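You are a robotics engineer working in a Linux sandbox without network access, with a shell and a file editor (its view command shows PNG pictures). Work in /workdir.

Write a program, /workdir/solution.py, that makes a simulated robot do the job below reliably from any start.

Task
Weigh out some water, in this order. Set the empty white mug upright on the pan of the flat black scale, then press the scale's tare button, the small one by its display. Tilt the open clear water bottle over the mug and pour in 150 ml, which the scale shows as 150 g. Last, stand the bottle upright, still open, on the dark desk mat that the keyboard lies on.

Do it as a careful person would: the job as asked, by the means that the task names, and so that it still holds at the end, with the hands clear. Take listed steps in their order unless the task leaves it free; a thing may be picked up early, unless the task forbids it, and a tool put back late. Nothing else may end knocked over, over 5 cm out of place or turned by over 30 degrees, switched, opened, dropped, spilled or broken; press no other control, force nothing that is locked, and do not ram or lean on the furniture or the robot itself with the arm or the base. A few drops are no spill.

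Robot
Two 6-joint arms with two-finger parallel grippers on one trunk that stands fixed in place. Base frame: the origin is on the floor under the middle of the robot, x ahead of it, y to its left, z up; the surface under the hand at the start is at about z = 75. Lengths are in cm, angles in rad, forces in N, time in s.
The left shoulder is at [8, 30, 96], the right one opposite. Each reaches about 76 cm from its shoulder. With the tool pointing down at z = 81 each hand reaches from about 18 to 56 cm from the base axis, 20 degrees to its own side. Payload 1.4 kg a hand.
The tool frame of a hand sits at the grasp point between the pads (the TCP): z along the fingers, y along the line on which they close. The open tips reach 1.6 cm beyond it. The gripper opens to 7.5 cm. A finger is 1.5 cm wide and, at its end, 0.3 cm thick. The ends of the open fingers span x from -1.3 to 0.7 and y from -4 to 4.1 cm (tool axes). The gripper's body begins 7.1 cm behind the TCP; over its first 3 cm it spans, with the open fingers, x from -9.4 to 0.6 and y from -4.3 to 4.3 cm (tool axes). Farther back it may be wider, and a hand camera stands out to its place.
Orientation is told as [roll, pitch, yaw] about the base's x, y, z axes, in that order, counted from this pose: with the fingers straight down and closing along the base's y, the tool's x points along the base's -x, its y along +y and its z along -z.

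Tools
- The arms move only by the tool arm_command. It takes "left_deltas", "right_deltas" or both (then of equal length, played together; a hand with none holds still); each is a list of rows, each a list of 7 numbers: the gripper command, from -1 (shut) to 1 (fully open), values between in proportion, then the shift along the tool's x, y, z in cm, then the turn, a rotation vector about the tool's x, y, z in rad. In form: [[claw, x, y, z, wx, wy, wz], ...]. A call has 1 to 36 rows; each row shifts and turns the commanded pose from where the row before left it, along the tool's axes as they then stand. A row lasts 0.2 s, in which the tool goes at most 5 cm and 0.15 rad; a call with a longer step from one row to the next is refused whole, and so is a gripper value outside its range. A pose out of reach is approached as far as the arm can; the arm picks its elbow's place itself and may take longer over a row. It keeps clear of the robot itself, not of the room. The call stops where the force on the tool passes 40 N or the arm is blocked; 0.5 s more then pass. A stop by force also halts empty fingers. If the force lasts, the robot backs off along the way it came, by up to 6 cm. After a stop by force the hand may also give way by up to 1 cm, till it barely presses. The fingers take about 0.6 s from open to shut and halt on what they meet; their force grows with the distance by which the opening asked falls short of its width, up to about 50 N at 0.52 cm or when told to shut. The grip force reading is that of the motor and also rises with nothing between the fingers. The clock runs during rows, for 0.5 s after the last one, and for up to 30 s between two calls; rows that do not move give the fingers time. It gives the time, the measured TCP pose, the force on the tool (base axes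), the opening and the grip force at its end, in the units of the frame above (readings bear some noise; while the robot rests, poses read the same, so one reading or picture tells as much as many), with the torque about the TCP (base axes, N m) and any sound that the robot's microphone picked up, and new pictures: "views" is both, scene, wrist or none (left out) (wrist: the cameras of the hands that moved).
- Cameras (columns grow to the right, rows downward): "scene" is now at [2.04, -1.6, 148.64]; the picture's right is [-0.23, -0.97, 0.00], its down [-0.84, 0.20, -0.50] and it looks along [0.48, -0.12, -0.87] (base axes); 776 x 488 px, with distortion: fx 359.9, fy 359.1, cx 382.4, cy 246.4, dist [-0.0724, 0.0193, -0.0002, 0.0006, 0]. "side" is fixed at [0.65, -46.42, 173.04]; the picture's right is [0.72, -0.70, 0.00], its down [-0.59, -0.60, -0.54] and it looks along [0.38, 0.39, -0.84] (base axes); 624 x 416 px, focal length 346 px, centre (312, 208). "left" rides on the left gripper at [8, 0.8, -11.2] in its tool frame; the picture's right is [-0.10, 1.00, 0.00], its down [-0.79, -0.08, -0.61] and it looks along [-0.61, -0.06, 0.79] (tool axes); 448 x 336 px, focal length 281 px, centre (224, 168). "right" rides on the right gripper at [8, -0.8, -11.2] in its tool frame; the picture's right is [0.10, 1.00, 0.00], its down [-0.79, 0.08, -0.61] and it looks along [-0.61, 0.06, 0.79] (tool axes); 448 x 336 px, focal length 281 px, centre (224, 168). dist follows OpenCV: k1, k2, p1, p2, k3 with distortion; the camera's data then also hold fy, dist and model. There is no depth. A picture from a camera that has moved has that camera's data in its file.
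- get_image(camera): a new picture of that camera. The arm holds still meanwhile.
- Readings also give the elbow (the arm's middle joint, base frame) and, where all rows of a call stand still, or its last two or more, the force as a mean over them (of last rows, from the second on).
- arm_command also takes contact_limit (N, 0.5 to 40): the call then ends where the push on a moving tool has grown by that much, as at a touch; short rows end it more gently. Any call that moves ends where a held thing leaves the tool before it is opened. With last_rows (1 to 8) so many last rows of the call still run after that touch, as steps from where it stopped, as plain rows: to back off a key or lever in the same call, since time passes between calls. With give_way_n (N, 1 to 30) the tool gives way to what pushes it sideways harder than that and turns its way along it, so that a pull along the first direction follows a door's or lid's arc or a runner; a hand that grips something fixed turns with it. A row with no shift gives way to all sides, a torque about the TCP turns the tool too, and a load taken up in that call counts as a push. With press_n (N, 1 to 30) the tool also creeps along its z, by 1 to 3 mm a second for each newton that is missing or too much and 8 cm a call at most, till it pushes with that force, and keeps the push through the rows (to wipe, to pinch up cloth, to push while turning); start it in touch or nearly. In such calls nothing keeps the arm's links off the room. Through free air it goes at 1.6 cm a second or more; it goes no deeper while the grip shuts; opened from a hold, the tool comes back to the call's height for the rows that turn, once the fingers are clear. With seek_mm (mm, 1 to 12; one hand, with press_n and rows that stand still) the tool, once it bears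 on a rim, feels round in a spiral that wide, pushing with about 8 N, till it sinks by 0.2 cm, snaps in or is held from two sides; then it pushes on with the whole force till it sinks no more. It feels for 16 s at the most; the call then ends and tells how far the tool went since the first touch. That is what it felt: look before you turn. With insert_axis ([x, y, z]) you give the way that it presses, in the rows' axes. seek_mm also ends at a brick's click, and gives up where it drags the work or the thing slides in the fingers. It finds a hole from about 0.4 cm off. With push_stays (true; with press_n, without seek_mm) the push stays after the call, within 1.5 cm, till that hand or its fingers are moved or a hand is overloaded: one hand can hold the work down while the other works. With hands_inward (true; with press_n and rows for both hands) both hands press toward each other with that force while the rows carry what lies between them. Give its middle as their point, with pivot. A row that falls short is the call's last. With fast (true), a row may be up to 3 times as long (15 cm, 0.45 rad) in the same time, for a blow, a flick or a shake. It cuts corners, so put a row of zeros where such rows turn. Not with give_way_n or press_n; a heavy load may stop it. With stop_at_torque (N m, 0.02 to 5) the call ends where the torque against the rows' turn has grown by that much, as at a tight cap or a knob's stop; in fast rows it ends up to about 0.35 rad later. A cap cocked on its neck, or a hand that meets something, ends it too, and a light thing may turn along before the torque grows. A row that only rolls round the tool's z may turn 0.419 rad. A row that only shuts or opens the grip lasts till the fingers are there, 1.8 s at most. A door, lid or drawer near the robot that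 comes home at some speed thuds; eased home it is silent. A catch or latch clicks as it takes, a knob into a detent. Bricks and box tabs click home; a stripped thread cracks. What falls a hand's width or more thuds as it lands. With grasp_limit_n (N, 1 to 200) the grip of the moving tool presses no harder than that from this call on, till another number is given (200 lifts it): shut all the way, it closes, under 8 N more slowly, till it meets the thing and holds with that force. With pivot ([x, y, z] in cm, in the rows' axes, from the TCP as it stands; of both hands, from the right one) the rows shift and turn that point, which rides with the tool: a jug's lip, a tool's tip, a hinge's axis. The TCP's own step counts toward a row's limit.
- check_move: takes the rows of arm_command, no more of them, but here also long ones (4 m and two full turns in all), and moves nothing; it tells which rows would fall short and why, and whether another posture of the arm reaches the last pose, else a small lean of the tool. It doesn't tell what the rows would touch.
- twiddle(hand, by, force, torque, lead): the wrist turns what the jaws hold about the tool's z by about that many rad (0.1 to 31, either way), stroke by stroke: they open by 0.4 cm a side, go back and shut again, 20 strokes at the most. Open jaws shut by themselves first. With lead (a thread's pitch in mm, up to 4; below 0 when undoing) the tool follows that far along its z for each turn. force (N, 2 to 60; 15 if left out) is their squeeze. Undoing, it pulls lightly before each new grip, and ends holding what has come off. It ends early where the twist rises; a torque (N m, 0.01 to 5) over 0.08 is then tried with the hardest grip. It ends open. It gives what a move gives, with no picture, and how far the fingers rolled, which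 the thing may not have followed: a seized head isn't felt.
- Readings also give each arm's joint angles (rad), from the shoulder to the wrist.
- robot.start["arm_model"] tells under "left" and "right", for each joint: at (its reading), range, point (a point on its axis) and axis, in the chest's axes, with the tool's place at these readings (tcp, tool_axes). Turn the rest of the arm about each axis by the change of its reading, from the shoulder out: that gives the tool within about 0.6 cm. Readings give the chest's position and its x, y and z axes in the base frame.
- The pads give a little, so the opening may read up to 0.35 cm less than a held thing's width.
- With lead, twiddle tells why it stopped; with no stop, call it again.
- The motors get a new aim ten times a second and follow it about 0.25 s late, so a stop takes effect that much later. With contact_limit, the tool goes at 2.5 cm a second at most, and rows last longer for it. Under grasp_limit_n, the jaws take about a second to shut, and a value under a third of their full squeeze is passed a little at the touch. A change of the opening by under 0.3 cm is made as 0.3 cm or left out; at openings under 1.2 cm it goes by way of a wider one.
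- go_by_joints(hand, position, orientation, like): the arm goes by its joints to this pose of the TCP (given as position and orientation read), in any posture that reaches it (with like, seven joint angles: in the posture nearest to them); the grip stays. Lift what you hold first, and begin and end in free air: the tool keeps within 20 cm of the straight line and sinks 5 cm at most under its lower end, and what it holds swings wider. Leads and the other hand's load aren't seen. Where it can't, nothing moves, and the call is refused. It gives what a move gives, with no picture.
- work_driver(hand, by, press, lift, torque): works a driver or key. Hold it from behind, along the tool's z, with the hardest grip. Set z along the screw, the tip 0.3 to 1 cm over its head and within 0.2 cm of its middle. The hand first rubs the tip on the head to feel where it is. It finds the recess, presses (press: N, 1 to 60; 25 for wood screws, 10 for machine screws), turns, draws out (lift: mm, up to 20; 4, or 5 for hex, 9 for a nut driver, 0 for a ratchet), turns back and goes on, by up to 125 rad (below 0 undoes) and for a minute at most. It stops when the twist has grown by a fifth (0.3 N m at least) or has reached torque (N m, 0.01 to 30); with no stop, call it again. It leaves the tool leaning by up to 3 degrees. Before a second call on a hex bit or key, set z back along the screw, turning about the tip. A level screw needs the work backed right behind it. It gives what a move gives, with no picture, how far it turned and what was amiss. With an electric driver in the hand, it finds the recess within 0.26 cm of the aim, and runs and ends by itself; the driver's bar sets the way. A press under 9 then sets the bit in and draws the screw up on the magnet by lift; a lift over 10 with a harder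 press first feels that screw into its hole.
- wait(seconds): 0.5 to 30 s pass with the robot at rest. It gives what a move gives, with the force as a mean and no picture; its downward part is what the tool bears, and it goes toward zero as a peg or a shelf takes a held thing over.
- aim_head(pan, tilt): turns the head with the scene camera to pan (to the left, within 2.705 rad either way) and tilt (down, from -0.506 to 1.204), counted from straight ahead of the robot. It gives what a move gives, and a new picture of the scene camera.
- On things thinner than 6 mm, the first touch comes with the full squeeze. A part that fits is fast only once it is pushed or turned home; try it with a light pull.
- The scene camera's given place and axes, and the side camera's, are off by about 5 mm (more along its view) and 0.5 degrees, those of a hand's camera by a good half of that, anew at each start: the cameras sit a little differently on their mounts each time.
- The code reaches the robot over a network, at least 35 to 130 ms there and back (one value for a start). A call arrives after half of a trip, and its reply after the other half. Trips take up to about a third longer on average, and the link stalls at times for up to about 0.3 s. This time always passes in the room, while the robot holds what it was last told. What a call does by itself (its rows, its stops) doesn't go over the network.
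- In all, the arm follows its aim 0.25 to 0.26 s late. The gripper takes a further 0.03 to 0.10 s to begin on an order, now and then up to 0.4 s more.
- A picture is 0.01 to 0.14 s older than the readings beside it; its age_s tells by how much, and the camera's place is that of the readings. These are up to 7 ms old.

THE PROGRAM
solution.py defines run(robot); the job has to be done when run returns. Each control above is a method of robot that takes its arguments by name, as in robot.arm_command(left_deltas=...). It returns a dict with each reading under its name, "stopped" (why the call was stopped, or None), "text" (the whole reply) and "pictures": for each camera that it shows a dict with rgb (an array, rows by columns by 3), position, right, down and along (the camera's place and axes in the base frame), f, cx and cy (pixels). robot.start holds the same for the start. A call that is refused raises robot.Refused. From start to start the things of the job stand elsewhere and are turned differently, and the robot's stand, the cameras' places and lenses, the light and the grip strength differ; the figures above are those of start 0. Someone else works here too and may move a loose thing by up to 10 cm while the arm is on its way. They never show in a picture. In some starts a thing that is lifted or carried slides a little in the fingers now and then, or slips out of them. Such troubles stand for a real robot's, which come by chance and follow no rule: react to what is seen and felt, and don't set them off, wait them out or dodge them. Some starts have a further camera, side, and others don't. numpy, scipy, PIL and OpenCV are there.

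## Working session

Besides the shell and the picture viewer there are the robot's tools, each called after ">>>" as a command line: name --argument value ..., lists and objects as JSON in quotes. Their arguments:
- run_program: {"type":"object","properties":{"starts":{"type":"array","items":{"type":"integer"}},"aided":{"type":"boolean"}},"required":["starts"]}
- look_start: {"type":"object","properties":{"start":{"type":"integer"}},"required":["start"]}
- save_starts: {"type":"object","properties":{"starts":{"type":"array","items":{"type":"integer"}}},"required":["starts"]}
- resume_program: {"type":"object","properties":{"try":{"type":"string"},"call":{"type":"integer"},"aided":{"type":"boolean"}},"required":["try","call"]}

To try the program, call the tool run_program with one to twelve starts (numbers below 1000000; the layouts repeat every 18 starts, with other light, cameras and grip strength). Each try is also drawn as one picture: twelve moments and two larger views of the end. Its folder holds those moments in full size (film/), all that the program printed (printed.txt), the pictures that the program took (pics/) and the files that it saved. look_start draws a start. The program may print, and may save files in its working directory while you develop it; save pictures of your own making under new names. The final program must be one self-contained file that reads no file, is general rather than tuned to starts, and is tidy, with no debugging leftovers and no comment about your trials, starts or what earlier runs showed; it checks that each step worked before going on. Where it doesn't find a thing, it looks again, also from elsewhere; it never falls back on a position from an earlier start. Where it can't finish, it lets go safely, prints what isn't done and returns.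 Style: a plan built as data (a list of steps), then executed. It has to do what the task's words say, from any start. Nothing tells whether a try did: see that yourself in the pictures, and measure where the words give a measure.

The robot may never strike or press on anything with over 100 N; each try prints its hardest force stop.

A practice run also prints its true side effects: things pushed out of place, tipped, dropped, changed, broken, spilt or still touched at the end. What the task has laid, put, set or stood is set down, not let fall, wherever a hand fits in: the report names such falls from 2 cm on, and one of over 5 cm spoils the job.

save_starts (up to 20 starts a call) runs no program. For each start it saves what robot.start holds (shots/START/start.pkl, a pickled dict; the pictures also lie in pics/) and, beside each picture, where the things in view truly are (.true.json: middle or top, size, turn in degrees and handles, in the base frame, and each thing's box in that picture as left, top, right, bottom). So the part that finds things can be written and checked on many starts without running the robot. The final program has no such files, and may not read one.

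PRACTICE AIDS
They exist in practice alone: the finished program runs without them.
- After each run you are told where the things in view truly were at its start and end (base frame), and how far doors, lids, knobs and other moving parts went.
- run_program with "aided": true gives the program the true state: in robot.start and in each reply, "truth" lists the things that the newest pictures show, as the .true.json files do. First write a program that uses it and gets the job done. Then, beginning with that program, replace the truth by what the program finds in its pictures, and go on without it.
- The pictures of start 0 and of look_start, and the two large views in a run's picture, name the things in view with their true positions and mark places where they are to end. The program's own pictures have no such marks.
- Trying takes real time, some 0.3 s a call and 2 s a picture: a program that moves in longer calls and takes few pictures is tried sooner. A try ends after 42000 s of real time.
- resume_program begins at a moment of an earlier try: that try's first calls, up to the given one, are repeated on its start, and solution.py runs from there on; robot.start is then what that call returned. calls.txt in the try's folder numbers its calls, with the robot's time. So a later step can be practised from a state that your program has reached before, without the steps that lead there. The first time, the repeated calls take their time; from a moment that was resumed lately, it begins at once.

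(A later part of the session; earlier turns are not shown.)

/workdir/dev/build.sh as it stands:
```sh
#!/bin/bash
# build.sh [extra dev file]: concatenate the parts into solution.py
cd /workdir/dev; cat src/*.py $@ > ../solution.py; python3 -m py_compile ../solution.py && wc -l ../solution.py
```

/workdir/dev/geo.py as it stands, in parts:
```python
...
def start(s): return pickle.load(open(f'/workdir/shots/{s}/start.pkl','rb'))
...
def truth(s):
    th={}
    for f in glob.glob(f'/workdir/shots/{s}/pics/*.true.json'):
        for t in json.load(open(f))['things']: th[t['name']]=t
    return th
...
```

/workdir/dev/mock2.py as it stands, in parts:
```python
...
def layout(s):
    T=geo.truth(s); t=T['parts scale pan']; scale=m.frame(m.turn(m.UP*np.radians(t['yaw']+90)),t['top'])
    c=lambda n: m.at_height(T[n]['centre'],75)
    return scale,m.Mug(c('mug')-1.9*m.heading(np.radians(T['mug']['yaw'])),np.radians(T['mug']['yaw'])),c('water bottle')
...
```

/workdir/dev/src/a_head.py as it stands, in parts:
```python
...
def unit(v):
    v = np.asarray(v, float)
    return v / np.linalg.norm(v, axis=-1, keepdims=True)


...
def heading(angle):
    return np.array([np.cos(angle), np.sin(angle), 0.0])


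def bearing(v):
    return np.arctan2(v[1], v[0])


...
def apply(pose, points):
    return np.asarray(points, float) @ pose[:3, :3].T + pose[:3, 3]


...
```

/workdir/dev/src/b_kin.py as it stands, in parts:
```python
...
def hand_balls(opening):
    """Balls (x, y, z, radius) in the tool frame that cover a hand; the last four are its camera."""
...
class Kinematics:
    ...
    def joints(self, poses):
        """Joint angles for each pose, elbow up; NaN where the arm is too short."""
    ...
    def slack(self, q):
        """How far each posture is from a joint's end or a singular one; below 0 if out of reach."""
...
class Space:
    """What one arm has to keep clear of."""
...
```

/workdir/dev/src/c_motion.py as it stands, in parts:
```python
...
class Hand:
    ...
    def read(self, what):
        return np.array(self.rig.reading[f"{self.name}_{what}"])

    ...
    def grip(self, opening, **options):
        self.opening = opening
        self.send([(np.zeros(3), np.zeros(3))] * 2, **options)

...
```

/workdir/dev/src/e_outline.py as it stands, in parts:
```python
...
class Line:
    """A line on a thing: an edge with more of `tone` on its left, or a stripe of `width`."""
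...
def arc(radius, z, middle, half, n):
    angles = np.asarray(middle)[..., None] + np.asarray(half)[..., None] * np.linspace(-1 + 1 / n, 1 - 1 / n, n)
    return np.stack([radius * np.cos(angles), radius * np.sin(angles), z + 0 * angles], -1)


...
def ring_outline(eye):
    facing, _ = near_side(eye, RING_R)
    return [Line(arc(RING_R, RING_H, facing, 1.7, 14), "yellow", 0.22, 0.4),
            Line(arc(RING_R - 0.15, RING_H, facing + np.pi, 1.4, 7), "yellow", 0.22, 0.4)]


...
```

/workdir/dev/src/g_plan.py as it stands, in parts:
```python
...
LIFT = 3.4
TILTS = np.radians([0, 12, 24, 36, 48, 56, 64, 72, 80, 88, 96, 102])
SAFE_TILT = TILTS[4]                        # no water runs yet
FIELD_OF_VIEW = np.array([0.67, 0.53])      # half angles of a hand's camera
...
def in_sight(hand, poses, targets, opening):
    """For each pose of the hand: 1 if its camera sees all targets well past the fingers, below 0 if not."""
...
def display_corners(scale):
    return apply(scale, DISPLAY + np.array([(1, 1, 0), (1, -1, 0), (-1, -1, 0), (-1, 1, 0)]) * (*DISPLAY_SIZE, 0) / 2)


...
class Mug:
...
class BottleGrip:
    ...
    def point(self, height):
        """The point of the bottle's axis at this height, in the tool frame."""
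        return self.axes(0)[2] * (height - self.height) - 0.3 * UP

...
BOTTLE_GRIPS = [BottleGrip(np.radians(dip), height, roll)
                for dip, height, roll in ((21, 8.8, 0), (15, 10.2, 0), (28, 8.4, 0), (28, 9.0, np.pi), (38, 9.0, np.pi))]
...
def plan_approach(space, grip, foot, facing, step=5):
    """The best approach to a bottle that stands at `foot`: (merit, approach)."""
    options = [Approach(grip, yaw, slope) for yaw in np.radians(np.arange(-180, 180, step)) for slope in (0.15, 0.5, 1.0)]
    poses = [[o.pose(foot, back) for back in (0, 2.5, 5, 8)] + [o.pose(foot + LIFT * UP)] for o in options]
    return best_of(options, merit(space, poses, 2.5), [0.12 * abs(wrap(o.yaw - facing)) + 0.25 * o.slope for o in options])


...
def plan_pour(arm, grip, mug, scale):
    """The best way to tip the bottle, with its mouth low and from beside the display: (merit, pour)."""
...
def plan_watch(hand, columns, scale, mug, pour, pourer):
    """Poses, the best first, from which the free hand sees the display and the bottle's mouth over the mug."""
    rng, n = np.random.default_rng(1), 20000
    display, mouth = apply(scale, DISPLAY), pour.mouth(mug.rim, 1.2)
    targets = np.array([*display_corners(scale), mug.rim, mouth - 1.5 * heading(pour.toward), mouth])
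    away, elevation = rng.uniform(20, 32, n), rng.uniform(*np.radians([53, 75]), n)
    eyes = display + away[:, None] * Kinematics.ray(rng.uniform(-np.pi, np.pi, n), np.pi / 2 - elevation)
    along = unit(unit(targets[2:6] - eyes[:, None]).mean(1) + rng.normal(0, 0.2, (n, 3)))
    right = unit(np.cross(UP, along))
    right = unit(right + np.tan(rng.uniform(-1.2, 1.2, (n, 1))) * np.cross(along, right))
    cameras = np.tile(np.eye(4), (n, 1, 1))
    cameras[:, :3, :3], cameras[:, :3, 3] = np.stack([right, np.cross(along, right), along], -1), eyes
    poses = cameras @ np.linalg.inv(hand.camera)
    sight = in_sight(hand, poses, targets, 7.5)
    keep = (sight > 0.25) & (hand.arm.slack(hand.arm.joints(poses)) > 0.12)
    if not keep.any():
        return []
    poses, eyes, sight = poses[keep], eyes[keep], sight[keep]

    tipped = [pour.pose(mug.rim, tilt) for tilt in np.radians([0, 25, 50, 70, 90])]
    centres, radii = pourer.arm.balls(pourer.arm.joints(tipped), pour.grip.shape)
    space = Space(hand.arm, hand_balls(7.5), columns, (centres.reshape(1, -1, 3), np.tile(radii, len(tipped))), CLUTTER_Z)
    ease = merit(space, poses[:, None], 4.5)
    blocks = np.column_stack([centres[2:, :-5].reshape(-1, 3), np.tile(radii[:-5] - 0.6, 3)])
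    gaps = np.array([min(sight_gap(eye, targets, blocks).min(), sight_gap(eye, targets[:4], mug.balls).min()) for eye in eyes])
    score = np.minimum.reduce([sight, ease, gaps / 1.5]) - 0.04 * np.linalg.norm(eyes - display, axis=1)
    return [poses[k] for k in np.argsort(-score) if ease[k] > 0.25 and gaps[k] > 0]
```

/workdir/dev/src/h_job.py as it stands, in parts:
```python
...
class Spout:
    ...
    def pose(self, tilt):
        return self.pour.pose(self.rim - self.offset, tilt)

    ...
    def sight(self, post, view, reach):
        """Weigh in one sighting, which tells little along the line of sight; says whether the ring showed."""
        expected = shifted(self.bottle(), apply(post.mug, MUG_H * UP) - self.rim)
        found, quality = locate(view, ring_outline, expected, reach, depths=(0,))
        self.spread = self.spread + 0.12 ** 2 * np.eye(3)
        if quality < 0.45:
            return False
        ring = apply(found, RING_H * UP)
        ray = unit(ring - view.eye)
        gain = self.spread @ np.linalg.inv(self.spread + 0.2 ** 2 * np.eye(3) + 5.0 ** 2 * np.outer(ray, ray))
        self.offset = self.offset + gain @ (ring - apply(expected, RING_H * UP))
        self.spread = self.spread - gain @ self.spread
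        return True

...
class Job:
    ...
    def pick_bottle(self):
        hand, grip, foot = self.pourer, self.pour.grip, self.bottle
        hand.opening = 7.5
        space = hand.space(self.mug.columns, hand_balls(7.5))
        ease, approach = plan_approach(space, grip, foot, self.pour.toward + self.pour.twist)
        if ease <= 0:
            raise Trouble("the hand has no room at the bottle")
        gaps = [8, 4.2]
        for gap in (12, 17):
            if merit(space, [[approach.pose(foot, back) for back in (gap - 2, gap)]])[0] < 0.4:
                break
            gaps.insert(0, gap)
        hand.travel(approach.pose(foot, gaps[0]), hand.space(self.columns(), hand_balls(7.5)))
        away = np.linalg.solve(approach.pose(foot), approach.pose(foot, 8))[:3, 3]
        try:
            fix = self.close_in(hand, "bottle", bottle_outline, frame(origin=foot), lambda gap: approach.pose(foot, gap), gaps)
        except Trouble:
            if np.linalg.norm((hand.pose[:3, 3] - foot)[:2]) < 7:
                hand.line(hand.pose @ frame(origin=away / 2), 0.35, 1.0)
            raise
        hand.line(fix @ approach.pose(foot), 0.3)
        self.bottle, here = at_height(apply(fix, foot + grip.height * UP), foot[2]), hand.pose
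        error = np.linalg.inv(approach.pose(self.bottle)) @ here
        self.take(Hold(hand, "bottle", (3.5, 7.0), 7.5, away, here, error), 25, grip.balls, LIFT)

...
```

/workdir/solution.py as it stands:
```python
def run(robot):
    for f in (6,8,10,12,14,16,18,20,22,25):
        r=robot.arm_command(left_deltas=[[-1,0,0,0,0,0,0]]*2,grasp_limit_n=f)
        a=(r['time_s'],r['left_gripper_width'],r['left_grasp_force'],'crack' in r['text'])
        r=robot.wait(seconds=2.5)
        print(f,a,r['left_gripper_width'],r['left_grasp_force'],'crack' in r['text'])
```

```bash
cd /workdir/dev; cat src/f_find.py src/f_read.py; grep -n -B14 -A3 "TROUBLE" ../runs/010_start10/log.txt | cut -c1-150
```

```text
# ---------------------------------------------------------------- finding things on the desk

CELL = 0.35
DESK = np.stack(np.meshgrid(np.arange(-8, 95, CELL), np.arange(-75, 75, CELL), [0], indexing="ij"), -1)[:, :, 0]


def ramp(value, low, high):
    return np.clip((value - low) / (high - low), 0, 1)


def mug_score(view, feet):
    """How much speaks for a mug at each of these places."""
    score = np.zeros(len(feet))
    white, pixels = view.tones["white"], view.project(feet + MUG_H * UP)
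    bright = sample(cv2.dilate(white, np.ones((35, 35))), pixels) > max(110, 1.4 * np.median(white))
    bright &= (view.depth(feet) > 10) & view.inside(pixels)
    value, seen = likeness(view, mug_shadow(view.eye - feet[bright]), np.eye(4), feet[bright], 1.8)
    score[bright] = ramp(value, 0.3, 1) * seen
    return score


def bottle_score(view, feet):
    """The same for the bottle: a yellow ring, with a hole if seen from above, or else with a label below it."""
    score, yellow = np.zeros(len(feet)), view.tones["yellow"]
    yellow = cv2.dilate(yellow - cv2.GaussianBlur(yellow, (0, 0), 12), np.ones((7, 7)))
    likely = view.shows(feet + RING_H * UP) & (sample(yellow, view.project(feet + RING_H * UP)) > 0.07)
    feet = feet[likely]
    rings = (feet + RING_H * UP)[:, None]
    on, facing = rings + circle(0, RING_R - 0.15, 12), rings + circle(0, 2.9, 12) @ view.pose[:3, :3].T
    ring, beside = np.percentile(view.at("yellow", on), 30, 1), np.percentile(view.at("yellow", facing), 70, 1)
    hole = ramp((ring - view.at("yellow", rings[:, 0])) / np.maximum(ring - beside, 0.05), 0.15, 0.6)
    hole *= ramp(view.at("grey", on).mean(1) / (view.at("grey", rings[:, 0]) + 1), 0.85, 1.05)
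    band = feet[:, None] + arc(BOTTLE_R, LABEL[0] + 0.4, near_side(view.eye - feet, BOTTLE_R)[0], 1.0, 9)
    green = view.at("green", band).mean(1) - view.at("green", band - 2.5 * UP).mean(1)
    label = ramp(likeness(view, label_outline(view.eye - feet), np.eye(4), feet, 1.8)[0], 0.1, 0.5) + ramp(green, 0.01, 0.1)
    steep = ramp(unit(view.eye - feet)[:, 2], np.sin(np.radians(55)), np.sin(np.radians(72)))
    score[likely] = ramp(ring - beside, 0.03, 0.14) * (0.15 + 0.85 * np.maximum(steep * hole, label / 2))
    return score


def find_standing(views, score, z=DESK_Z, near=None):
    """Where the pictures agree best that a round thing stands: (foot, evidence)."""
    feet = DESK + z * UP
    wanted = np.linalg.norm((feet - near)[..., :2], axis=-1) < 16 if near is not None else feet[..., 0] < 80
    total = np.zeros(wanted.shape)
    for view in views:
        values = np.zeros(wanted.shape)
        values[wanted] = score(view, feet[wanted])
        total += 0.85 * ndimage.grey_dilation(values, size=view.play) + 0.15 * values
    best = np.unravel_index(np.argmax(ndimage.gaussian_filter(total, 1.0)), total.shape)
    return feet[best], float(total[best])


def find_handle(sightings):
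    """The bearing of the mug's handle, from pairs of a view and the mug's pose in it."""
    bearings = np.radians(np.arange(0, 360, 6))
    bow = np.array([(5.0, 7.9), (6.0, 7.6), (6.8, 6.8), (7.2, 5.6), (6.9, 4.4), (6.1, 3.3), (5.0, 2.6)])
    total = np.zeros(len(bearings))
    for view, pose in sightings:
        foot = pose[:3, 3]
        points = foot + np.stack([arc(r, z, bearings, 0, 1)[:, 0] for r, z in bow], 1)
        body = view.project(np.vstack([circle(foot + z * UP, MUG_R + 0.5, 24) for z in (0, MUG_H)]))
        covered = cv2.fillConvexPoly(np.zeros(view.rgb.shape[:2], np.float32), cv2.convexHull(body.round().astype(np.int32)), 1)
        if not covered.any():
            continue
        clear = view.shows(points) & (sample(covered, view.project(points)) < 0.5)
        grey = view.at("grey", points)
        beside = np.minimum(np.roll(grey, 3, 0), np.roll(grey, -3, 0))
        white, ground = np.median(view.tones["grey"][covered > 0]), np.median(grey)
        like = ramp(grey - np.maximum(beside, ground), 0, 0.5 * max(white - ground, 30))
        total = total + ((like - 0.3) * clear).mean(1)
    return bearings[np.argmax(ndimage.gaussian_filter1d(total, 1.0, mode="wrap"))]


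def from_above(view, z):
    """The log of the brightness all over the level z, and where that is in sight."""
    points = DESK + z * UP
    return np.log(view.at("white", points) + 10), view.shows(points).astype(np.float32)


def patch(image, x, y, length, width):
    """At each cell, the mean over a patch that lies (x, y) cm off it."""
    mean = cv2.blur(image, (max(1, round(width / CELL)), max(1, round(length / CELL))))
    return np.roll(mean, (-round(x / CELL), -round(y / CELL)), (0, 1))


def find_flat(views, score, z, yaws, near=None):
    """Where the pictures agree best that a flat thing lies: (pose, evidence)."""
    layers = [from_above(view, z) for view in views]
    middle, size = (np.array([42.0, 0, 0]), 460) if near is None else (near, 230)
    best = None, -np.inf
    for yaw in yaws:
        axes = turn(yaw * UP)[:2, :2]
        origin = middle[:2] - axes @ (size / 2 * CELL * np.ones(2))
        warp = np.column_stack([axes[::-1, ::-1], ((origin - DESK[0, 0, :2]) / CELL)[::-1]])
        total = 0
        for view, layer in zip(views, layers):
            values = score(*(cv2.warpAffine(image, warp, (size, size), flags=cv2.INTER_LINEAR | cv2.WARP_INVERSE_MAP) for image in layer))
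            total = total + 0.8 * cv2.dilate(values, np.ones((view.play, view.play))) + 0.2 * values
        cell = np.unravel_index(np.argmax(total), total.shape)
        if total[cell] > best[1]:
            best = frame(turn(yaw * UP), at_height(origin + axes @ cell * CELL, z)), float(total[cell])
    return best


def display_score(light, seen):
    """A bright field with a mark in it, dark all round, with the T on its right and the plain pan beyond."""
    length, width = DISPLAY_SIZE
    ends = [patch(light, 0, side * (width / 2 - 0.7), length - 0.5, 0.7) for side in (-1, 1)]
    around = [patch(light, x * (length / 2 + 0.7), y * width / 4, 0.7, width / 2) for x in (-1, 1) for y in (-1, 1)]
    around += [patch(light, 0, side * (width / 2 + 0.7), length, 0.7) for side in (-1, 1)]
    field = ramp(np.minimum(*ends) - np.maximum.reduce(around), 0.1, 0.7)
    x, y, _ = BUTTON - DISPLAY
    mark = ramp(patch(light, x, y, 1.0, 1.0) - patch(light, x, -y, 1.0, 1.0), 0, 0.3)
    detail = light - cv2.GaussianBlur(light, (0, 0), 3)
    logo = ramp(patch(cv2.dilate(detail, np.ones((3, 1))), LOGO[0] - DISPLAY[0], 0, 0, 5), 0.03, 0.3)
    plain = ramp(patch(abs(detail), 8, 0, 9, 12), 0.05, 0.015)
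    return field * (0.3 + 0.25 * mark + 0.2 * logo + 0.25 * plain) * (patch(seen, 0, 0, length + 2, width + 2) > 0.9)


def mat_score(light, seen):
    """The light seam round the mat."""
    total, weight = 0, 0
    for axis in (0, 1):
        seam = light - np.maximum(np.roll(light, 3, axis), np.roll(light, -3, axis))
        seam = cv2.dilate(np.clip(seam / 0.15, -0.3, 1), np.ones((2, 2))) * cv2.erode(seen, np.ones((7, 7)))
        for side in (-1, 1):
            offset, size = [0, 0], [m - 4 for m in MAT_SIZE]
            offset[axis], size[axis] = side * (MAT_SIZE[axis] / 2 - 0.2), 0
            total = total + np.sqrt(ramp(patch(seam - 0.15 * seen, *offset, *size), 0, 0.7))
    return total / 4


def find_scale(views, near=None):
    """The pose of the middle of the pan, x pointing away from the display: (pose, evidence)."""
    z = DESK_Z + SCALE_H
    if near is None:
        display, evidence = find_flat(views, display_score, z, np.radians(np.arange(-180, 180, 7.5)))
    else:
        yaws = bearing(near[:3, 0]) + np.radians(np.arange(-30, 31, 7.5))
        display, evidence = find_flat(views, display_score, z, yaws, apply(near, DISPLAY))
    fits = [locate(view, scale_outline, display @ frame(origin=-DISPLAY), 1.5, (2, 2, 0.05, 0.002, 0.002, 0.2), (0,)) for view in views]
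    return level(max(fits, key=lambda fit: fit[1])[0], z), evidence


def find_mat(views):
    z = DESK_Z + MAT_H
    rough, _ = find_flat(views, mat_score, z, np.radians(np.arange(-90, 90, 2)))
    return find_flat(views, mat_score, z, bearing(rough[:3, 0]) + np.radians(np.arange(-2, 2.1, 0.5)), rough[:3, 3])


def find_spots(views, mat):
    """Places on the mat that show plain, and how far each is from the mat's edge or anything on it."""
    ticks = [np.arange(-size / 2, size / 2, CELL) for size in MAT_SIZE]
    points = apply(mat, np.stack(np.meshgrid(*ticks, [0], indexing="ij"), -1)[:, :, 0])
    plain, busy = np.zeros((2, *points.shape[:2]))
    for view in views:
        light = np.log(view.at("grey", points) + 10)
        detail = cv2.blur(abs(light - cv2.GaussianBlur(light, (0, 0), 2)), (7, 7))
        seen = ndimage.binary_erosion(view.shows(points), iterations=5, border_value=1)
        calm, lively = np.percentile(detail[seen], (20, 85)) if seen.any() else (0, 0)
        rough = detail > max(1.9 * calm, 0.62 * calm + 0.38 * lively)
        plain, busy = plain + (seen & ~rough), busy + (seen & rough)
    room = ndimage.distance_transform_edt(np.pad(ndimage.median_filter(plain > busy, 7), 1))[1:-1, 1:-1] * CELL
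    points, room = points[::6, ::6], room[::6, ::6]
    return points[room > BOTTLE_R + 1], room[room > BOTTLE_R + 1]


# ---------------------------------------------------------------- reading the display

# The pen strokes of each sign, as x, y, x, y, ... in hundredths of the font's size.
GLYPHS = {
    "0": [(28, 66, 13, 57, 8, 34, 13, 12, 28, 3, 43, 12, 47, 34, 43, 57, 28, 66)],
    "1": [(30, 66, 30, 4), (28, 65, 12, 54), (11, 4, 47, 4)],
    "2": [(10, 53, 16, 63, 28, 66, 41, 62, 45, 50, 38, 37, 18, 19, 9, 5), (9, 4, 47, 4)],
    "3": [(10, 54, 16, 63, 28, 66, 40, 62, 44, 51, 37, 39, 24, 36), (24, 36, 40, 32, 47, 19, 41, 7, 28, 3, 14, 7, 9, 15)],
    "4": [(39, 3, 39, 65), (38, 65, 6, 20), (6, 19, 50, 19)],
    "5": [(45, 65, 15, 65), (15, 65, 12, 36), (13, 37, 28, 42, 42, 36, 47, 23, 41, 8, 27, 3, 14, 7, 9, 14)],
    "6": [(45, 58, 40, 64, 30, 66, 16, 59, 10, 35, 14, 11, 29, 3, 42, 9, 47, 22, 42, 36, 30, 41, 17, 36, 11, 27)],
    "7": [(8, 65, 47, 65), (47, 63, 33, 39, 25, 19, 22, 3)],
    "8": [(28, 36, 15, 41, 11, 52, 16, 63, 28, 66, 40, 63, 45, 52, 41, 41, 28, 36),
          (28, 36, 13, 31, 9, 19, 14, 7, 28, 3, 42, 7, 47, 19, 43, 31, 28, 36)],
    "9": [(11, 11, 16, 5, 26, 3, 40, 10, 46, 34, 42, 58, 27, 66, 14, 60, 9, 47, 14, 33, 26, 28, 39, 33, 45, 42)],
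    "g": [(44, 34, 38, 45, 26, 48, 13, 42, 9, 25, 13, 7, 25, 1, 38, 5, 44, 16), (45, 48, 45, 0),
          (45, 0, 40, -15, 27, -19, 16, -16, 11, -11)],
    "-": [(8, 26, 26, 26)],
    " ": [],
}
ADVANCE = {" ": 29.7, "-": 33.3}
DOTS, FIELD = 12, (68, 26)                  # the straightened display: dots to a cm, columns and rows
NUMBERS = np.arange(-30, 560)


@cache
def stroke_points(sign):
    strokes = [np.reshape(stroke, (-1, 2)) for stroke in GLYPHS[sign]]
    return [CubicSpline(np.arange(len(s)), s)(np.linspace(0, len(s) - 1, 6 * len(s))) for s in strokes]


@cache
def typeset():
    """Each of NUMBERS as the display would show it."""
    fine, pages = 6, []
    for number in NUMBERS:
        text = f"{number} g"
        lefts = np.cumsum([0] + [ADVANCE.get(sign, 55.6) for sign in text])
        size = min(2.21, 513 / lefts[-1]) / 100 * DOTS * fine
        page = np.zeros((FIELD[1] * fine, FIELD[0] * fine), np.uint8)
        for sign, left in zip(text, lefts):
            for points in stroke_points(sign):
                dots = (points + (left - 1 - lefts[-1] / 2, -23.5)) * (size, -0.93 * size) + np.array(FIELD) * fine / 2 - 0.5
                cv2.polylines(page, [np.int32(16 * dots)], False, 255, round(8.5 * size), cv2.LINE_AA, 4)
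        pages.append(cv2.resize(page, FIELD, interpolation=cv2.INTER_AREA))
    return np.array(pages, np.float32)


def standardised(pages):
    """Pages without their shading, as rows of length 1."""
    pages = pages - ndimage.gaussian_filter(pages, (0, 9, 4))
    return unit(pages.reshape(len(pages), -1) + 1e-9).astype(np.float32)


class Reader:
    """Reads the display in the pictures of a camera that stays where it is."""

    def __init__(self, view, scale):
        self.scale = scale
        corner = view.project(self.dots()[13:15, 34:36])
        to_dots = np.linalg.inv(np.column_stack([corner[0, 1] - corner[0, 0], corner[1, 0] - corner[0, 0]]))
        offsets = np.stack(np.meshgrid(np.arange(-6, 7), np.arange(-6, 7)), -1)
        self.patterns = []
        for blur in (0.75, 1.25):
            kernel = np.exp(-0.5 * np.square(offsets @ np.linalg.inv(to_dots * blur).T).sum(-1))
            self.patterns.append(standardised(np.array([cv2.filter2D(page, -1, kernel) for page in typeset()])))

    def dots(self, margin=0):
        across, down = np.meshgrid(*((np.arange(-margin, n + margin) - (n - 1) / 2) / DOTS for n in FIELD))
        return apply(self.scale, DISPLAY - np.stack([down, across, 0 * down], -1))

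    def read(self, view, expected):
        """The number shown, or None if it is not legible; a near tie goes to the one nearer `expected`."""
        grey = sample(view.rgb.mean(2, dtype=np.float32), view.project(self.dots(2)), cv2.INTER_CUBIC)
        paper = cv2.GaussianBlur(cv2.morphologyEx(grey, cv2.MORPH_CLOSE, np.ones((9, 9))), (0, 0), 1.5)
        ink = np.maximum(1 - grey / (paper + 1), 0)
        ink /= ndimage.gaussian_filter1d(ndimage.maximum_filter1d(ink[4:-4].max(0), 15), 4) + 0.12
        pages = [cv2.getRectSubPix(ink, FIELD, ((ink.shape[1] - 1) / 2 + x, (ink.shape[0] - 1) / 2 + y))
                 for x in np.arange(-1.5, 1.6, 0.75) for y in np.arange(-1.5, 1.6, 0.75)]
        pages = standardised(np.array(pages))
        match = np.max([(patterns @ pages.T).max(1) for patterns in self.patterns], 0)
        best = np.argmax(match - np.minimum(0.0003 * abs(NUMBERS - expected), 0.03))
        return int(NUMBERS[best]) if match[best] > 0.78 else None
41-#36    locate panel_outline q 0.88 at [37.55 32.   76.32] d [-1.6   0.74 -0.48] rot [0.6 0.1 7.5]
42-#37 t62.4 tare/press_tare/close_in/line l n5 [35.82 20.63 80.5 ] F [ 0.3 -0.3  2.6] w 0.0 42.3 
43-#38 t63.2 tare/press_tare/close_in/line/settle l n1 [35.57 20.86 80.  ] F [-1.2  0.2  1.1] w 0.0 42.3 
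44-#39    locate panel_outline q 0.67 at [37.66 31.98 76.33] d [ 0.11 -0.03  0.01] rot [ 1.2  0.3 -0.1]
45-#40 t64.2 tare/press_tare/line l n1 [35.61 20.78 79.46] F [-1.4  0.6  1.4] w 0.0 42.2 
46-#41 t66.2 tare/press_tare l n7 [35.79 20.75 78.13] F [-5.9  0.5 14.6] w 0.0 43.1 
47-   TEXT ['heard: click']
48-#42 t68.0 tare/press_tare/line l n6 [35.18 21.   80.66] F [-0.8  1.1 -3. ] w 0.0 42.3 
49-#43 t69.4 tare/press_tare/line/settle l n4 [35.82 20.75 83.36] F [ 0.2 -0.6 -2.1] w 0.0 42.4 
50-#45    locate panel_outline q 0.74 at [37.52 31.89 76.35] d [-0.15 -0.09 -0.45] rot [0.5 0.1 0.2]
51-#45    READ 0 exp 0 true tilt 0
52-    find_standing bottle_score 2 [16.5  51.35 75.  ] 1.81
53-#48 t76.0 watch/rise l n11 [ 36.    20.6  100.23] F [-0.2  0.9 -2.6] w 0.0 42.7 
54-#49 t82.0 watch/raise_to/travel l n27 [ 20.09  48.02 116.77] F [ 1.9 -1.2 -4.2] w 0.0 42.1 
55:TROUBLE <run_path>.Trouble: no place is found from which the display and the mug show
56-#50 t84.1 survey/viewpoints/park/raise_to/travel l n1 [ 20.09  47.85 117.28] F [-1.2  1.4 -1.8] w 7.49 0.1 
57-#51 t84.8 survey/viewpoints/park/raise_to/travel r n1 [ 20.16 -47.78 117.3 ] F [-1.2 -0.4  0.2] w 7.5 0.0 
58-    find_flat display_score 2 [32.1  24.75 76.8 ] 0.71
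```

```bash
cd /workdir/dev; cat mock2.py mock.py t16.py | cut -c1-260; python3 - <<'E'
from lib import *
for s in range(18):
    T=geo.truth(s); sc,mug,b=layout(s); m=T.get('desk mat'); 
    print(s,'pan',sc[:2,3],round(np.degrees(bearing(sc[:3,0]))),'mug',mug and (mug.foot[:2],round(np.degrees(mug.handle))),'bot',None if b is None else b[:2],'mat',m and (m['centre'][:2],m['yaw']+90))
E
```

```text
# kinematic stand-in with perfect sight: catches coding and planning faults before a real try
import sys, os, importlib.util, numpy as np, geo, time, traceback
from mock import Mock
os.makedirs('/tmp/mock',exist_ok=True); os.chdir('/tmp/mock')
spec=importlib.util.spec_from_file_location('solution','/workdir/solution.py'); m=importlib.util.module_from_spec(spec); sys.modules['solution']=m; spec.loader.exec_module(m)
def layout(s):
    T=geo.truth(s); t=T['parts scale pan']; scale=m.frame(m.turn(m.UP*np.radians(t['yaw']+90)),t['top'])
    c=lambda n: m.at_height(T[n]['centre'],75)
    return scale,m.Mug(c('mug')-1.9*m.heading(np.radians(T['mug']['yaw'])),np.radians(T['mug']['yaw'])),c('water bottle')
G={}
class M(Mock):
    def arm_command(s,**k):
        t0=s.t; super().arm_command(**k); j=G.get('job')
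        if j and j.hold: s.w[j.hold.hand.name]=.6 if j.hold.what=='mug' else 5.5
        s.flow(s.t-t0); return s.reply()
    def wait(s,seconds): s.flow(seconds); return super().wait(seconds)
    def flow(s,dt):
        j=G.get('job')
        if j and j.spout:
            t=np.degrees(np.arccos(np.clip(j.spout.bottle()[2,2],-1,1)))
            for _ in range(20): G['m']+=1.8*max(t-76-G['m']/21,0)**2*dt/20
    def get_image(s,camera): s.t+=.15; G['pics']+=1; s.flow(.15); return super().get_image(camera)
def recognise(self,views):
    G['job']=self; self.scale,self.mug,self.bottle=layout(G['s'])
    P=m.apply(self.scale,[(x,y,-1.5) for x in(11,13,15,18,22) for y in(23,25,27,29)]); self.spots=P,np.full(len(P),7.); return []
m.Job.recognise=recognise; m.Job.follow_bottle=lambda s:None
m.locate=lambda view,o,pose,*a,**k:(pose,.8)
m.find_handle=lambda s:G['job'].mug.handle
class R:
    def __init__(s,*a): pass
    def read(s,v,e): return int(round(G['m']+(np.random.normal(0,1.5) if G['job'].spout and G['job'].spout.tilt>1.3+G['m']/1200 else 0)))
m.Reader=R
for n in map(int,sys.argv[1:]):
    G.update(s=n,m=0,job=None,pics=0); r=M(n); t=time.process_time(); print(n,end=' ')
    try: m.run(r)
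    except Exception: traceback.print_exc()
    print('   calls',r.n,'pics',G['pics'],'t',round(r.t),'cpu',round(time.process_time()-t),'g',round(G['m'],1),flush=True)
# kinematic stand-in for the robot: catches coding and planning faults before a real try
import sys, os, importlib.util, numpy as np, geo
from scipy.spatial.transform import Rotation as Rot
class Mock:
    class Refused(Exception): pass
    def __init__(s,n):
        s.start=geo.start(n); s.start['truth']=list(geo.truth(n).values()); s.T={h:geo.pose(s.start,h) for h in('left','right')}; s.w={'left':7.5,'right':7.5}; s.t=0; s.n=0
    def reply(s):
        r={'stopped':None,'text':'','time_s':s.t}; s.n+=1
        for h,T in s.T.items():
            r[h+'_position']=list(T[:3,3]); r[h+'_orientation']=list(Rot.from_matrix(T[:3,:3]@geo.R0).as_euler('xyz')); r[h+'_gripper_width']=s.w[h]
        return r
    def arm_command(s,**k):
        for h in s.T:
            for row in k.get(h+'_deltas',[]):
                assert np.linalg.norm(row[1:4])<=5 and np.linalg.norm(row[4:])<=.15*(3 if k.get('fast') else 1),row
                D=np.eye(4); D[:3,:3]=Rot.from_rotvec(row[4:]).as_matrix(); D[:3,3]=row[1:4]; s.T[h]=s.T[h]@D; s.w[h]=(row[0]+1)*3.75; s.t+=.2
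        s.t+=.6; return s.reply()
    def wait(s,seconds): s.t+=seconds; return s.reply()
    def get_image(s,camera): return {'stopped':None,'text':'','pictures':{camera:s.start['pictures'][camera]}}
if __name__=='__main__':
    os.makedirs('/tmp/mock',exist_ok=True); os.chdir('/tmp/mock')
    spec=importlib.util.spec_from_file_location('solution','/workdir/solution.py'); m=importlib.util.module_from_spec(spec); sys.modules['solution']=m; spec.loader.exec_module(m)
    for n in map(int,sys.argv[1:]):
        r=Mock(n); m.run(r); print(n,'calls',r.n,'t',round(r.t))
from lib import *
for s in map(int,sys.argv[1:]):
    st=geo.start(s); rig=Rig(type('F',(),{'start':st})); L,R=rig.hands['left'],rig.hands['right']; scale,mug,bot=layout(s)
    t0=time.process_time()
    out=f'{s:2d} '
    for h in (R,L):
        sp=Space(h.arm,hand_balls(4.2),bottle_columns(bot),floor=CLUTTER_Z); v,g=plan_pinch(sp,mug,scale); out+=f' {h.name[0]} pinch {v:.2f}'
        if h is R: goal=plan_mug_goal(sp,g,mug,scale)[1]; out+=f' side {np.degrees(g.side):.0f} dip {np.degrees(g.dip):.0f} handle {np.degrees(mug.handle):.0f}->{np.degrees(wrap(goal.handle-bearing(scale[:3,0]))):.0f}'
    for h in (R,L):
        v,A=plan_press(h,Space(h.arm,hand_balls(0),bottle_columns(bot)+goal.columns,floor=70),scale,[])
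        P=tool_pose(A,TIP,apply(scale,BUTTON)+2*UP)
        out+=f' | press {v:.2f} yaw {np.degrees(bearing(A[:,2])):.0f} dip {np.degrees(np.arcsin(-A[2,2])):.0f} sight {in_sight(h,[P],display_corners(scale),0)[0]:.2f}'
    print(out,round(time.process_time()-t0,1)); t0=time.process_time()
    for g in BOTTLE_GRIPS:
        v,p=plan_pour(L.arm,g,goal,scale); v2,ap=plan_approach(Space(L.arm,hand_balls(7.5),goal.columns),g,bot,p.toward+p.twist)
        W=plan_watch(R,goal.columns,scale,goal,p,L) if v>0 else []
        e=(W[0]@R.camera)[:3,3]-apply(scale,DISPLAY) if W else None
        print(f'     pour {v:.2f} tow {np.degrees(p.toward):.0f} tw {np.degrees(p.twist):.0f}',p.track[[4,6,7,8,9],1],f'pick {v2:.2f} yaw {np.degrees(ap.yaw):.0f} sl {ap.slope} watch {len(W)}',e,round(time.process_time()-t0,1))
        if min(v,v2)>.7: break
0 pan [ 49.8 -11. ] 0 mug (array([ 48.82, -41.53]), -69) bot [34.9 13. ] mat ([70.9, 26.5], -3.0)
1 pan [44.8 -1. ] 0 mug (array([ 46.  , -22.21]), -47) bot [42.4 16.8] mat ([65.9, 36.5], -3.0)
2 pan [44.8 -1. ] 0 mug (array([ 35.94, -25.92]), -82) bot [34.7 13.6] mat ([65.9, 36.5], -3.0)
3 pan [54.8 -1. ] 0 mug (array([ 47.35, -29.55]), -120) bot [38.9 27.2] mat ([75.9, 36.5], -3.0)
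4 pan [49.8 -6. ] 0 mug (array([ 44.56, -25.41]), 158) bot [49.4 15.1] mat ([70.9, 31.5], -3.0)
5 pan [49.8 -1. ] 0 mug (array([ 52.07, -22.19]), 57) bot [45.5 21.2] mat ([70.9, 36.5], -3.0)
6 pan [ 54.8 -11. ] 0 mug (array([ 57.2 , -30.57]), -4) bot [40.4 11.4] mat ([75.9, 26.5], -3.0)
7 pan [ 49.8 -11. ] 0 mug (array([ 46.29, -30.19]), -32) bot [37.1 10.6] mat ([70.9, 26.5], -3.0)
8 pan [44.8 -1. ] 0 mug (array([ 39.3, -28.3]), 0) bot [30.9 13.4] mat ([65.9, 36.5], -3.0)
9 pan [44.8 -1. ] 0 mug (array([ 46.7 , -18.73]), -142) bot [39.3 27.1] mat ([65.9, 36.5], -3.0)
10 pan [39.5 31. ] 45 mug (array([53.93,  7.11]), 123) bot [17. 51.] mat ([27.8, 72.4], 42.0)
11 pan [ 49.8 -11. ] 0 mug (array([ 43.18, -41.5 ]), 25) bot [36.2 12.8] mat ([70.9, 26.5], -3.0)
12 pan [54.8 -6. ] 0 mug (array([ 58.33, -29.35]), -103) bot [53.4 10.3] mat ([75.9, 31.5], -3.0)
13 pan [44.8 -6. ] 0 mug (array([ 43.5 , -28.23]), 1) bot [32.9 16. ] mat ([65.9, 31.5], -3.0)
14 pan [54.8 -1. ] 0 mug (array([ 47.01, -27.16]), 55) bot [46.6 23. ] mat ([75.9, 36.5], -3.0)
15 pan [ 54.8 -11. ] 0 mug (array([ 46.69, -38.81]), 58) bot [42.9 13.7] mat ([75.9, 26.5], -3.0)
16 pan [54.8 -1. ] 0 mug (array([ 52.44, -32.34]), -166) bot [44.9 21.1] mat ([75.9, 36.5], -3.0)
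17 pan [49.8 -6. ] 0 mug (array([ 46.58, -36.46]), 17) bot [48.4  7.1] mat ([70.9, 31.5], -3.0)
```

```bash
cd /workdir/dev; python3 - <<'E'
import re
def sub(f,a,b):
    s=open(f).read(); assert s.count(a)==1,(f,a,s.count(a)); open(f,'w').write(s.replace(a,b))
sub('src/e_outline.py','''"yellow", 0.22, 0.4),
            Line(arc(RING_R - 0.15, RING_H, facing + np.pi, 1.4, 7), "yellow", 0.22, 0.4)]''','''"yellow", 0.12, 0.6),
            Line(arc(RING_R - 0.15, RING_H, facing + np.pi, 1.4, 7), "yellow", 0.12, 0.6)]''')
sub('src/h_job.py','here, error), 25, grip.balls, LIFT)','here, error), BOTTLE_SQUEEZE, grip.balls, LIFT)')
sub('src/g_plan.py','''TILTS = np.radians([0, 12, 24, 36, 48, 56, 64, 72, 80, 88, 96, 102])
SAFE_TILT = TILTS[4]                        # no water runs yet''','''BOTTLE_SQUEEZE = 13                         # N; its wall is thin
TILTS = np.radians([0, 12, 24, 36, 48, 55, 62, 71, 80, 88, 96, 102])
SAFE_TILT = TILTS[6]                        # no water runs yet''')
sub('src/g_plan.py','''    rng, n = np.random.default_rng(1), 20000
    display, mouth = apply(scale, DISPLAY), pour.mouth(mug.rim, 1.2)
    targets = np.array([*display_corners(scale), mug.rim, mouth - 1.5 * heading(pour.toward), mouth])
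    away, elevation = rng.uniform(20, 32, n), rng.uniform(*np.radians([53, 75]), n)
''','''    rng, n = np.random.default_rng(1), 50000
    display = apply(scale, DISPLAY)
    rings = [apply(pour.pose(mug.rim, tilt), pour.grip.point(RING_H)) for tilt in (SAFE_TILT, TILTS[8])]
    targets = np.array([*display_corners(scale), mug.rim, *rings])
    away, elevation = rng.uniform(20, 38, n), rng.uniform(*np.radians([42, 80]), n)
''')
sub('src/g_plan.py','''    keep = (sight > 0.25) & (hand.arm.slack(hand.arm.joints(poses)) > 0.12)
    if not keep.any():
        return []
    poses, eyes, sight = poses[keep], eyes[keep], sight[keep]
''','''    cost = 0.04 * away + 0.05 * np.maximum(away - 32, 0) + 2.5 * np.maximum(abs(elevation - np.radians(64)) - 0.2, 0)
    keep = np.flatnonzero((sight > 0.15) & (hand.arm.slack(hand.arm.joints(poses)) > 0.12))
    keep = keep[np.argsort((cost - sight)[keep])[:1500]]
    if not len(keep):
        return []
    poses, eyes, sight, cost = poses[keep], eyes[keep], sight[keep], cost[keep]
''')
sub('src/g_plan.py',''' - 0.04 * np.linalg.norm(eyes - display, axis=1)
''',''' - cost
''')
sub('src/h_job.py','if quality < 0.45:\n            return False','if quality < 0.42:\n            return False')
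E
cat > t22.py <<'E'
from lib import *
for s in map(int,sys.argv[1:]):
    st=geo.start(s); rig=Rig(type('F',(),{'start':st})); L,R=rig.hands['left'],rig.hands['right']; scale,mug,bot=layout(s)
    goal=Mug(scale[:3,3],bearing(scale[:3,0])-.7); t0=time.process_time()
    for g in BOTTLE_GRIPS:
        v,p=plan_pour(L.arm,g,goal,scale); v2,ap=plan_approach(Space(L.arm,hand_balls(7.5),goal.columns),g,bot,p.toward+p.twist)
        t1=time.process_time(); W=plan_watch(R,goal.columns,scale,goal,p,L) if v>0 else []
        e=(W[0]@R.camera)[:3,3]-apply(scale,DISPLAY) if W else np.ones(3)
        T=np.array([*display_corners(scale),goal.rim,p.mouth(goal.rim,SAFE_TILT)])
        print(f'{s} pour {v:.2f} tow {np.degrees(p.toward):.0f} tw {np.degrees(p.twist):.0f}',p.track[[4,6,7,8,9],1],f'pick {v2:.2f} watch {len(W)}',e,round(np.linalg.norm(e)),round(np.degrees(np.arcsin(unit(e)[2]))),W and in_sight(R,W[:1],T,7.5),round(time.process_time()-t1,1))
        if min(v,v2)>.7: break
E
python3 t22.py 0 1 3 4 5 6 10 12 13
```

```text
0 pour 1.00 tow -112 tw 45 [10.29  8.14  5.11  4.12  3.45] pick 1.01 watch 327 [-11.59   1.58  16.85] 21 55 [0.4] 2.2
1 pour 1.00 tow -120 tw 45 [10.29  8.14  5.11  4.12  3.45] pick 1.01 watch 510 [-11.59   1.58  16.85] 21 55 [0.4] 1.6
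3 pour 1.00 tow -112 tw 35 [10.29  8.14  5.11  4.12  3.45] pick 1.01 watch 644 [-11.59   1.58  16.85] 21 55 [0.4] 1.7
4 pour 1.00 tow -105 tw 45 [10.29  8.14  5.11  4.12  3.45] pick 1.01 watch 301 [-14.72  -1.86  19.53] 25 53 [0.33] 1.7
5 pour 1.00 tow -105 tw 35 [10.29  8.14  5.11  4.12  3.45] pick 1.01 watch 430 [-9.18 -8.06 16.93] 21 54 [-0.08] 1.6
6 pour 1.00 tow -120 tw 45 [10.29  8.14  5.11  4.12  3.45] pick 1.01 watch 544 [-11.59   1.58  16.85] 21 55 [0.4] 1.5
10 pour 1.00 tow -68 tw 45 [10.29  8.14  5.11  4.12  3.45] pick -4.58 watch 589 [  9.97 -11.56  19.92] 25 53 [0.58] 1.4
10 pour 1.00 tow -68 tw 45 [10.29  8.14  5.11  4.12  3.45] pick -4.91 watch 534 [-9.71 -9.97 19.42] 24 54 [0.49] 1.3
10 pour 1.00 tow -82 tw 35 [10.29  8.14  5.11  4.12  3.73] pick -4.19 watch 0 [1. 1. 1.] 2 35 [] 1.4
10 pour 1.00 tow -82 tw 45 [10.29  8.14  5.11  4.12  3.45] pick 0.84 watch 613 [  2.49 -15.73  19.83] 25 51 [0.83] 1.4
12 pour 1.00 tow -105 tw 45 [10.29  8.14  5.11  4.12  3.45] pick 1.01 watch 353 [-14.55  -2.35  18.35] 24 51 [0.49] 1.6
13 pour 1.00 tow -105 tw 45 [10.29  8.14  5.11  4.12  3.45] pick 0.95 watch 248 [-14.72  -1.86  19.53] 25 53 [0.33] 1.6
```

```bash
cd /workdir/dev; ./build.sh && python3 mock2.py 0 10 && ./build.sh devtools.py
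```

```text
1816 ../solution.py
0 Done; the scale shows 153 g.
   calls 161 pics 57 t 146 cpu 6 g 153.0
10 Done; the scale shows 151 g.
   calls 161 pics 55 t 162 cpu 5 g 150.6
1869 ../solution.py
```

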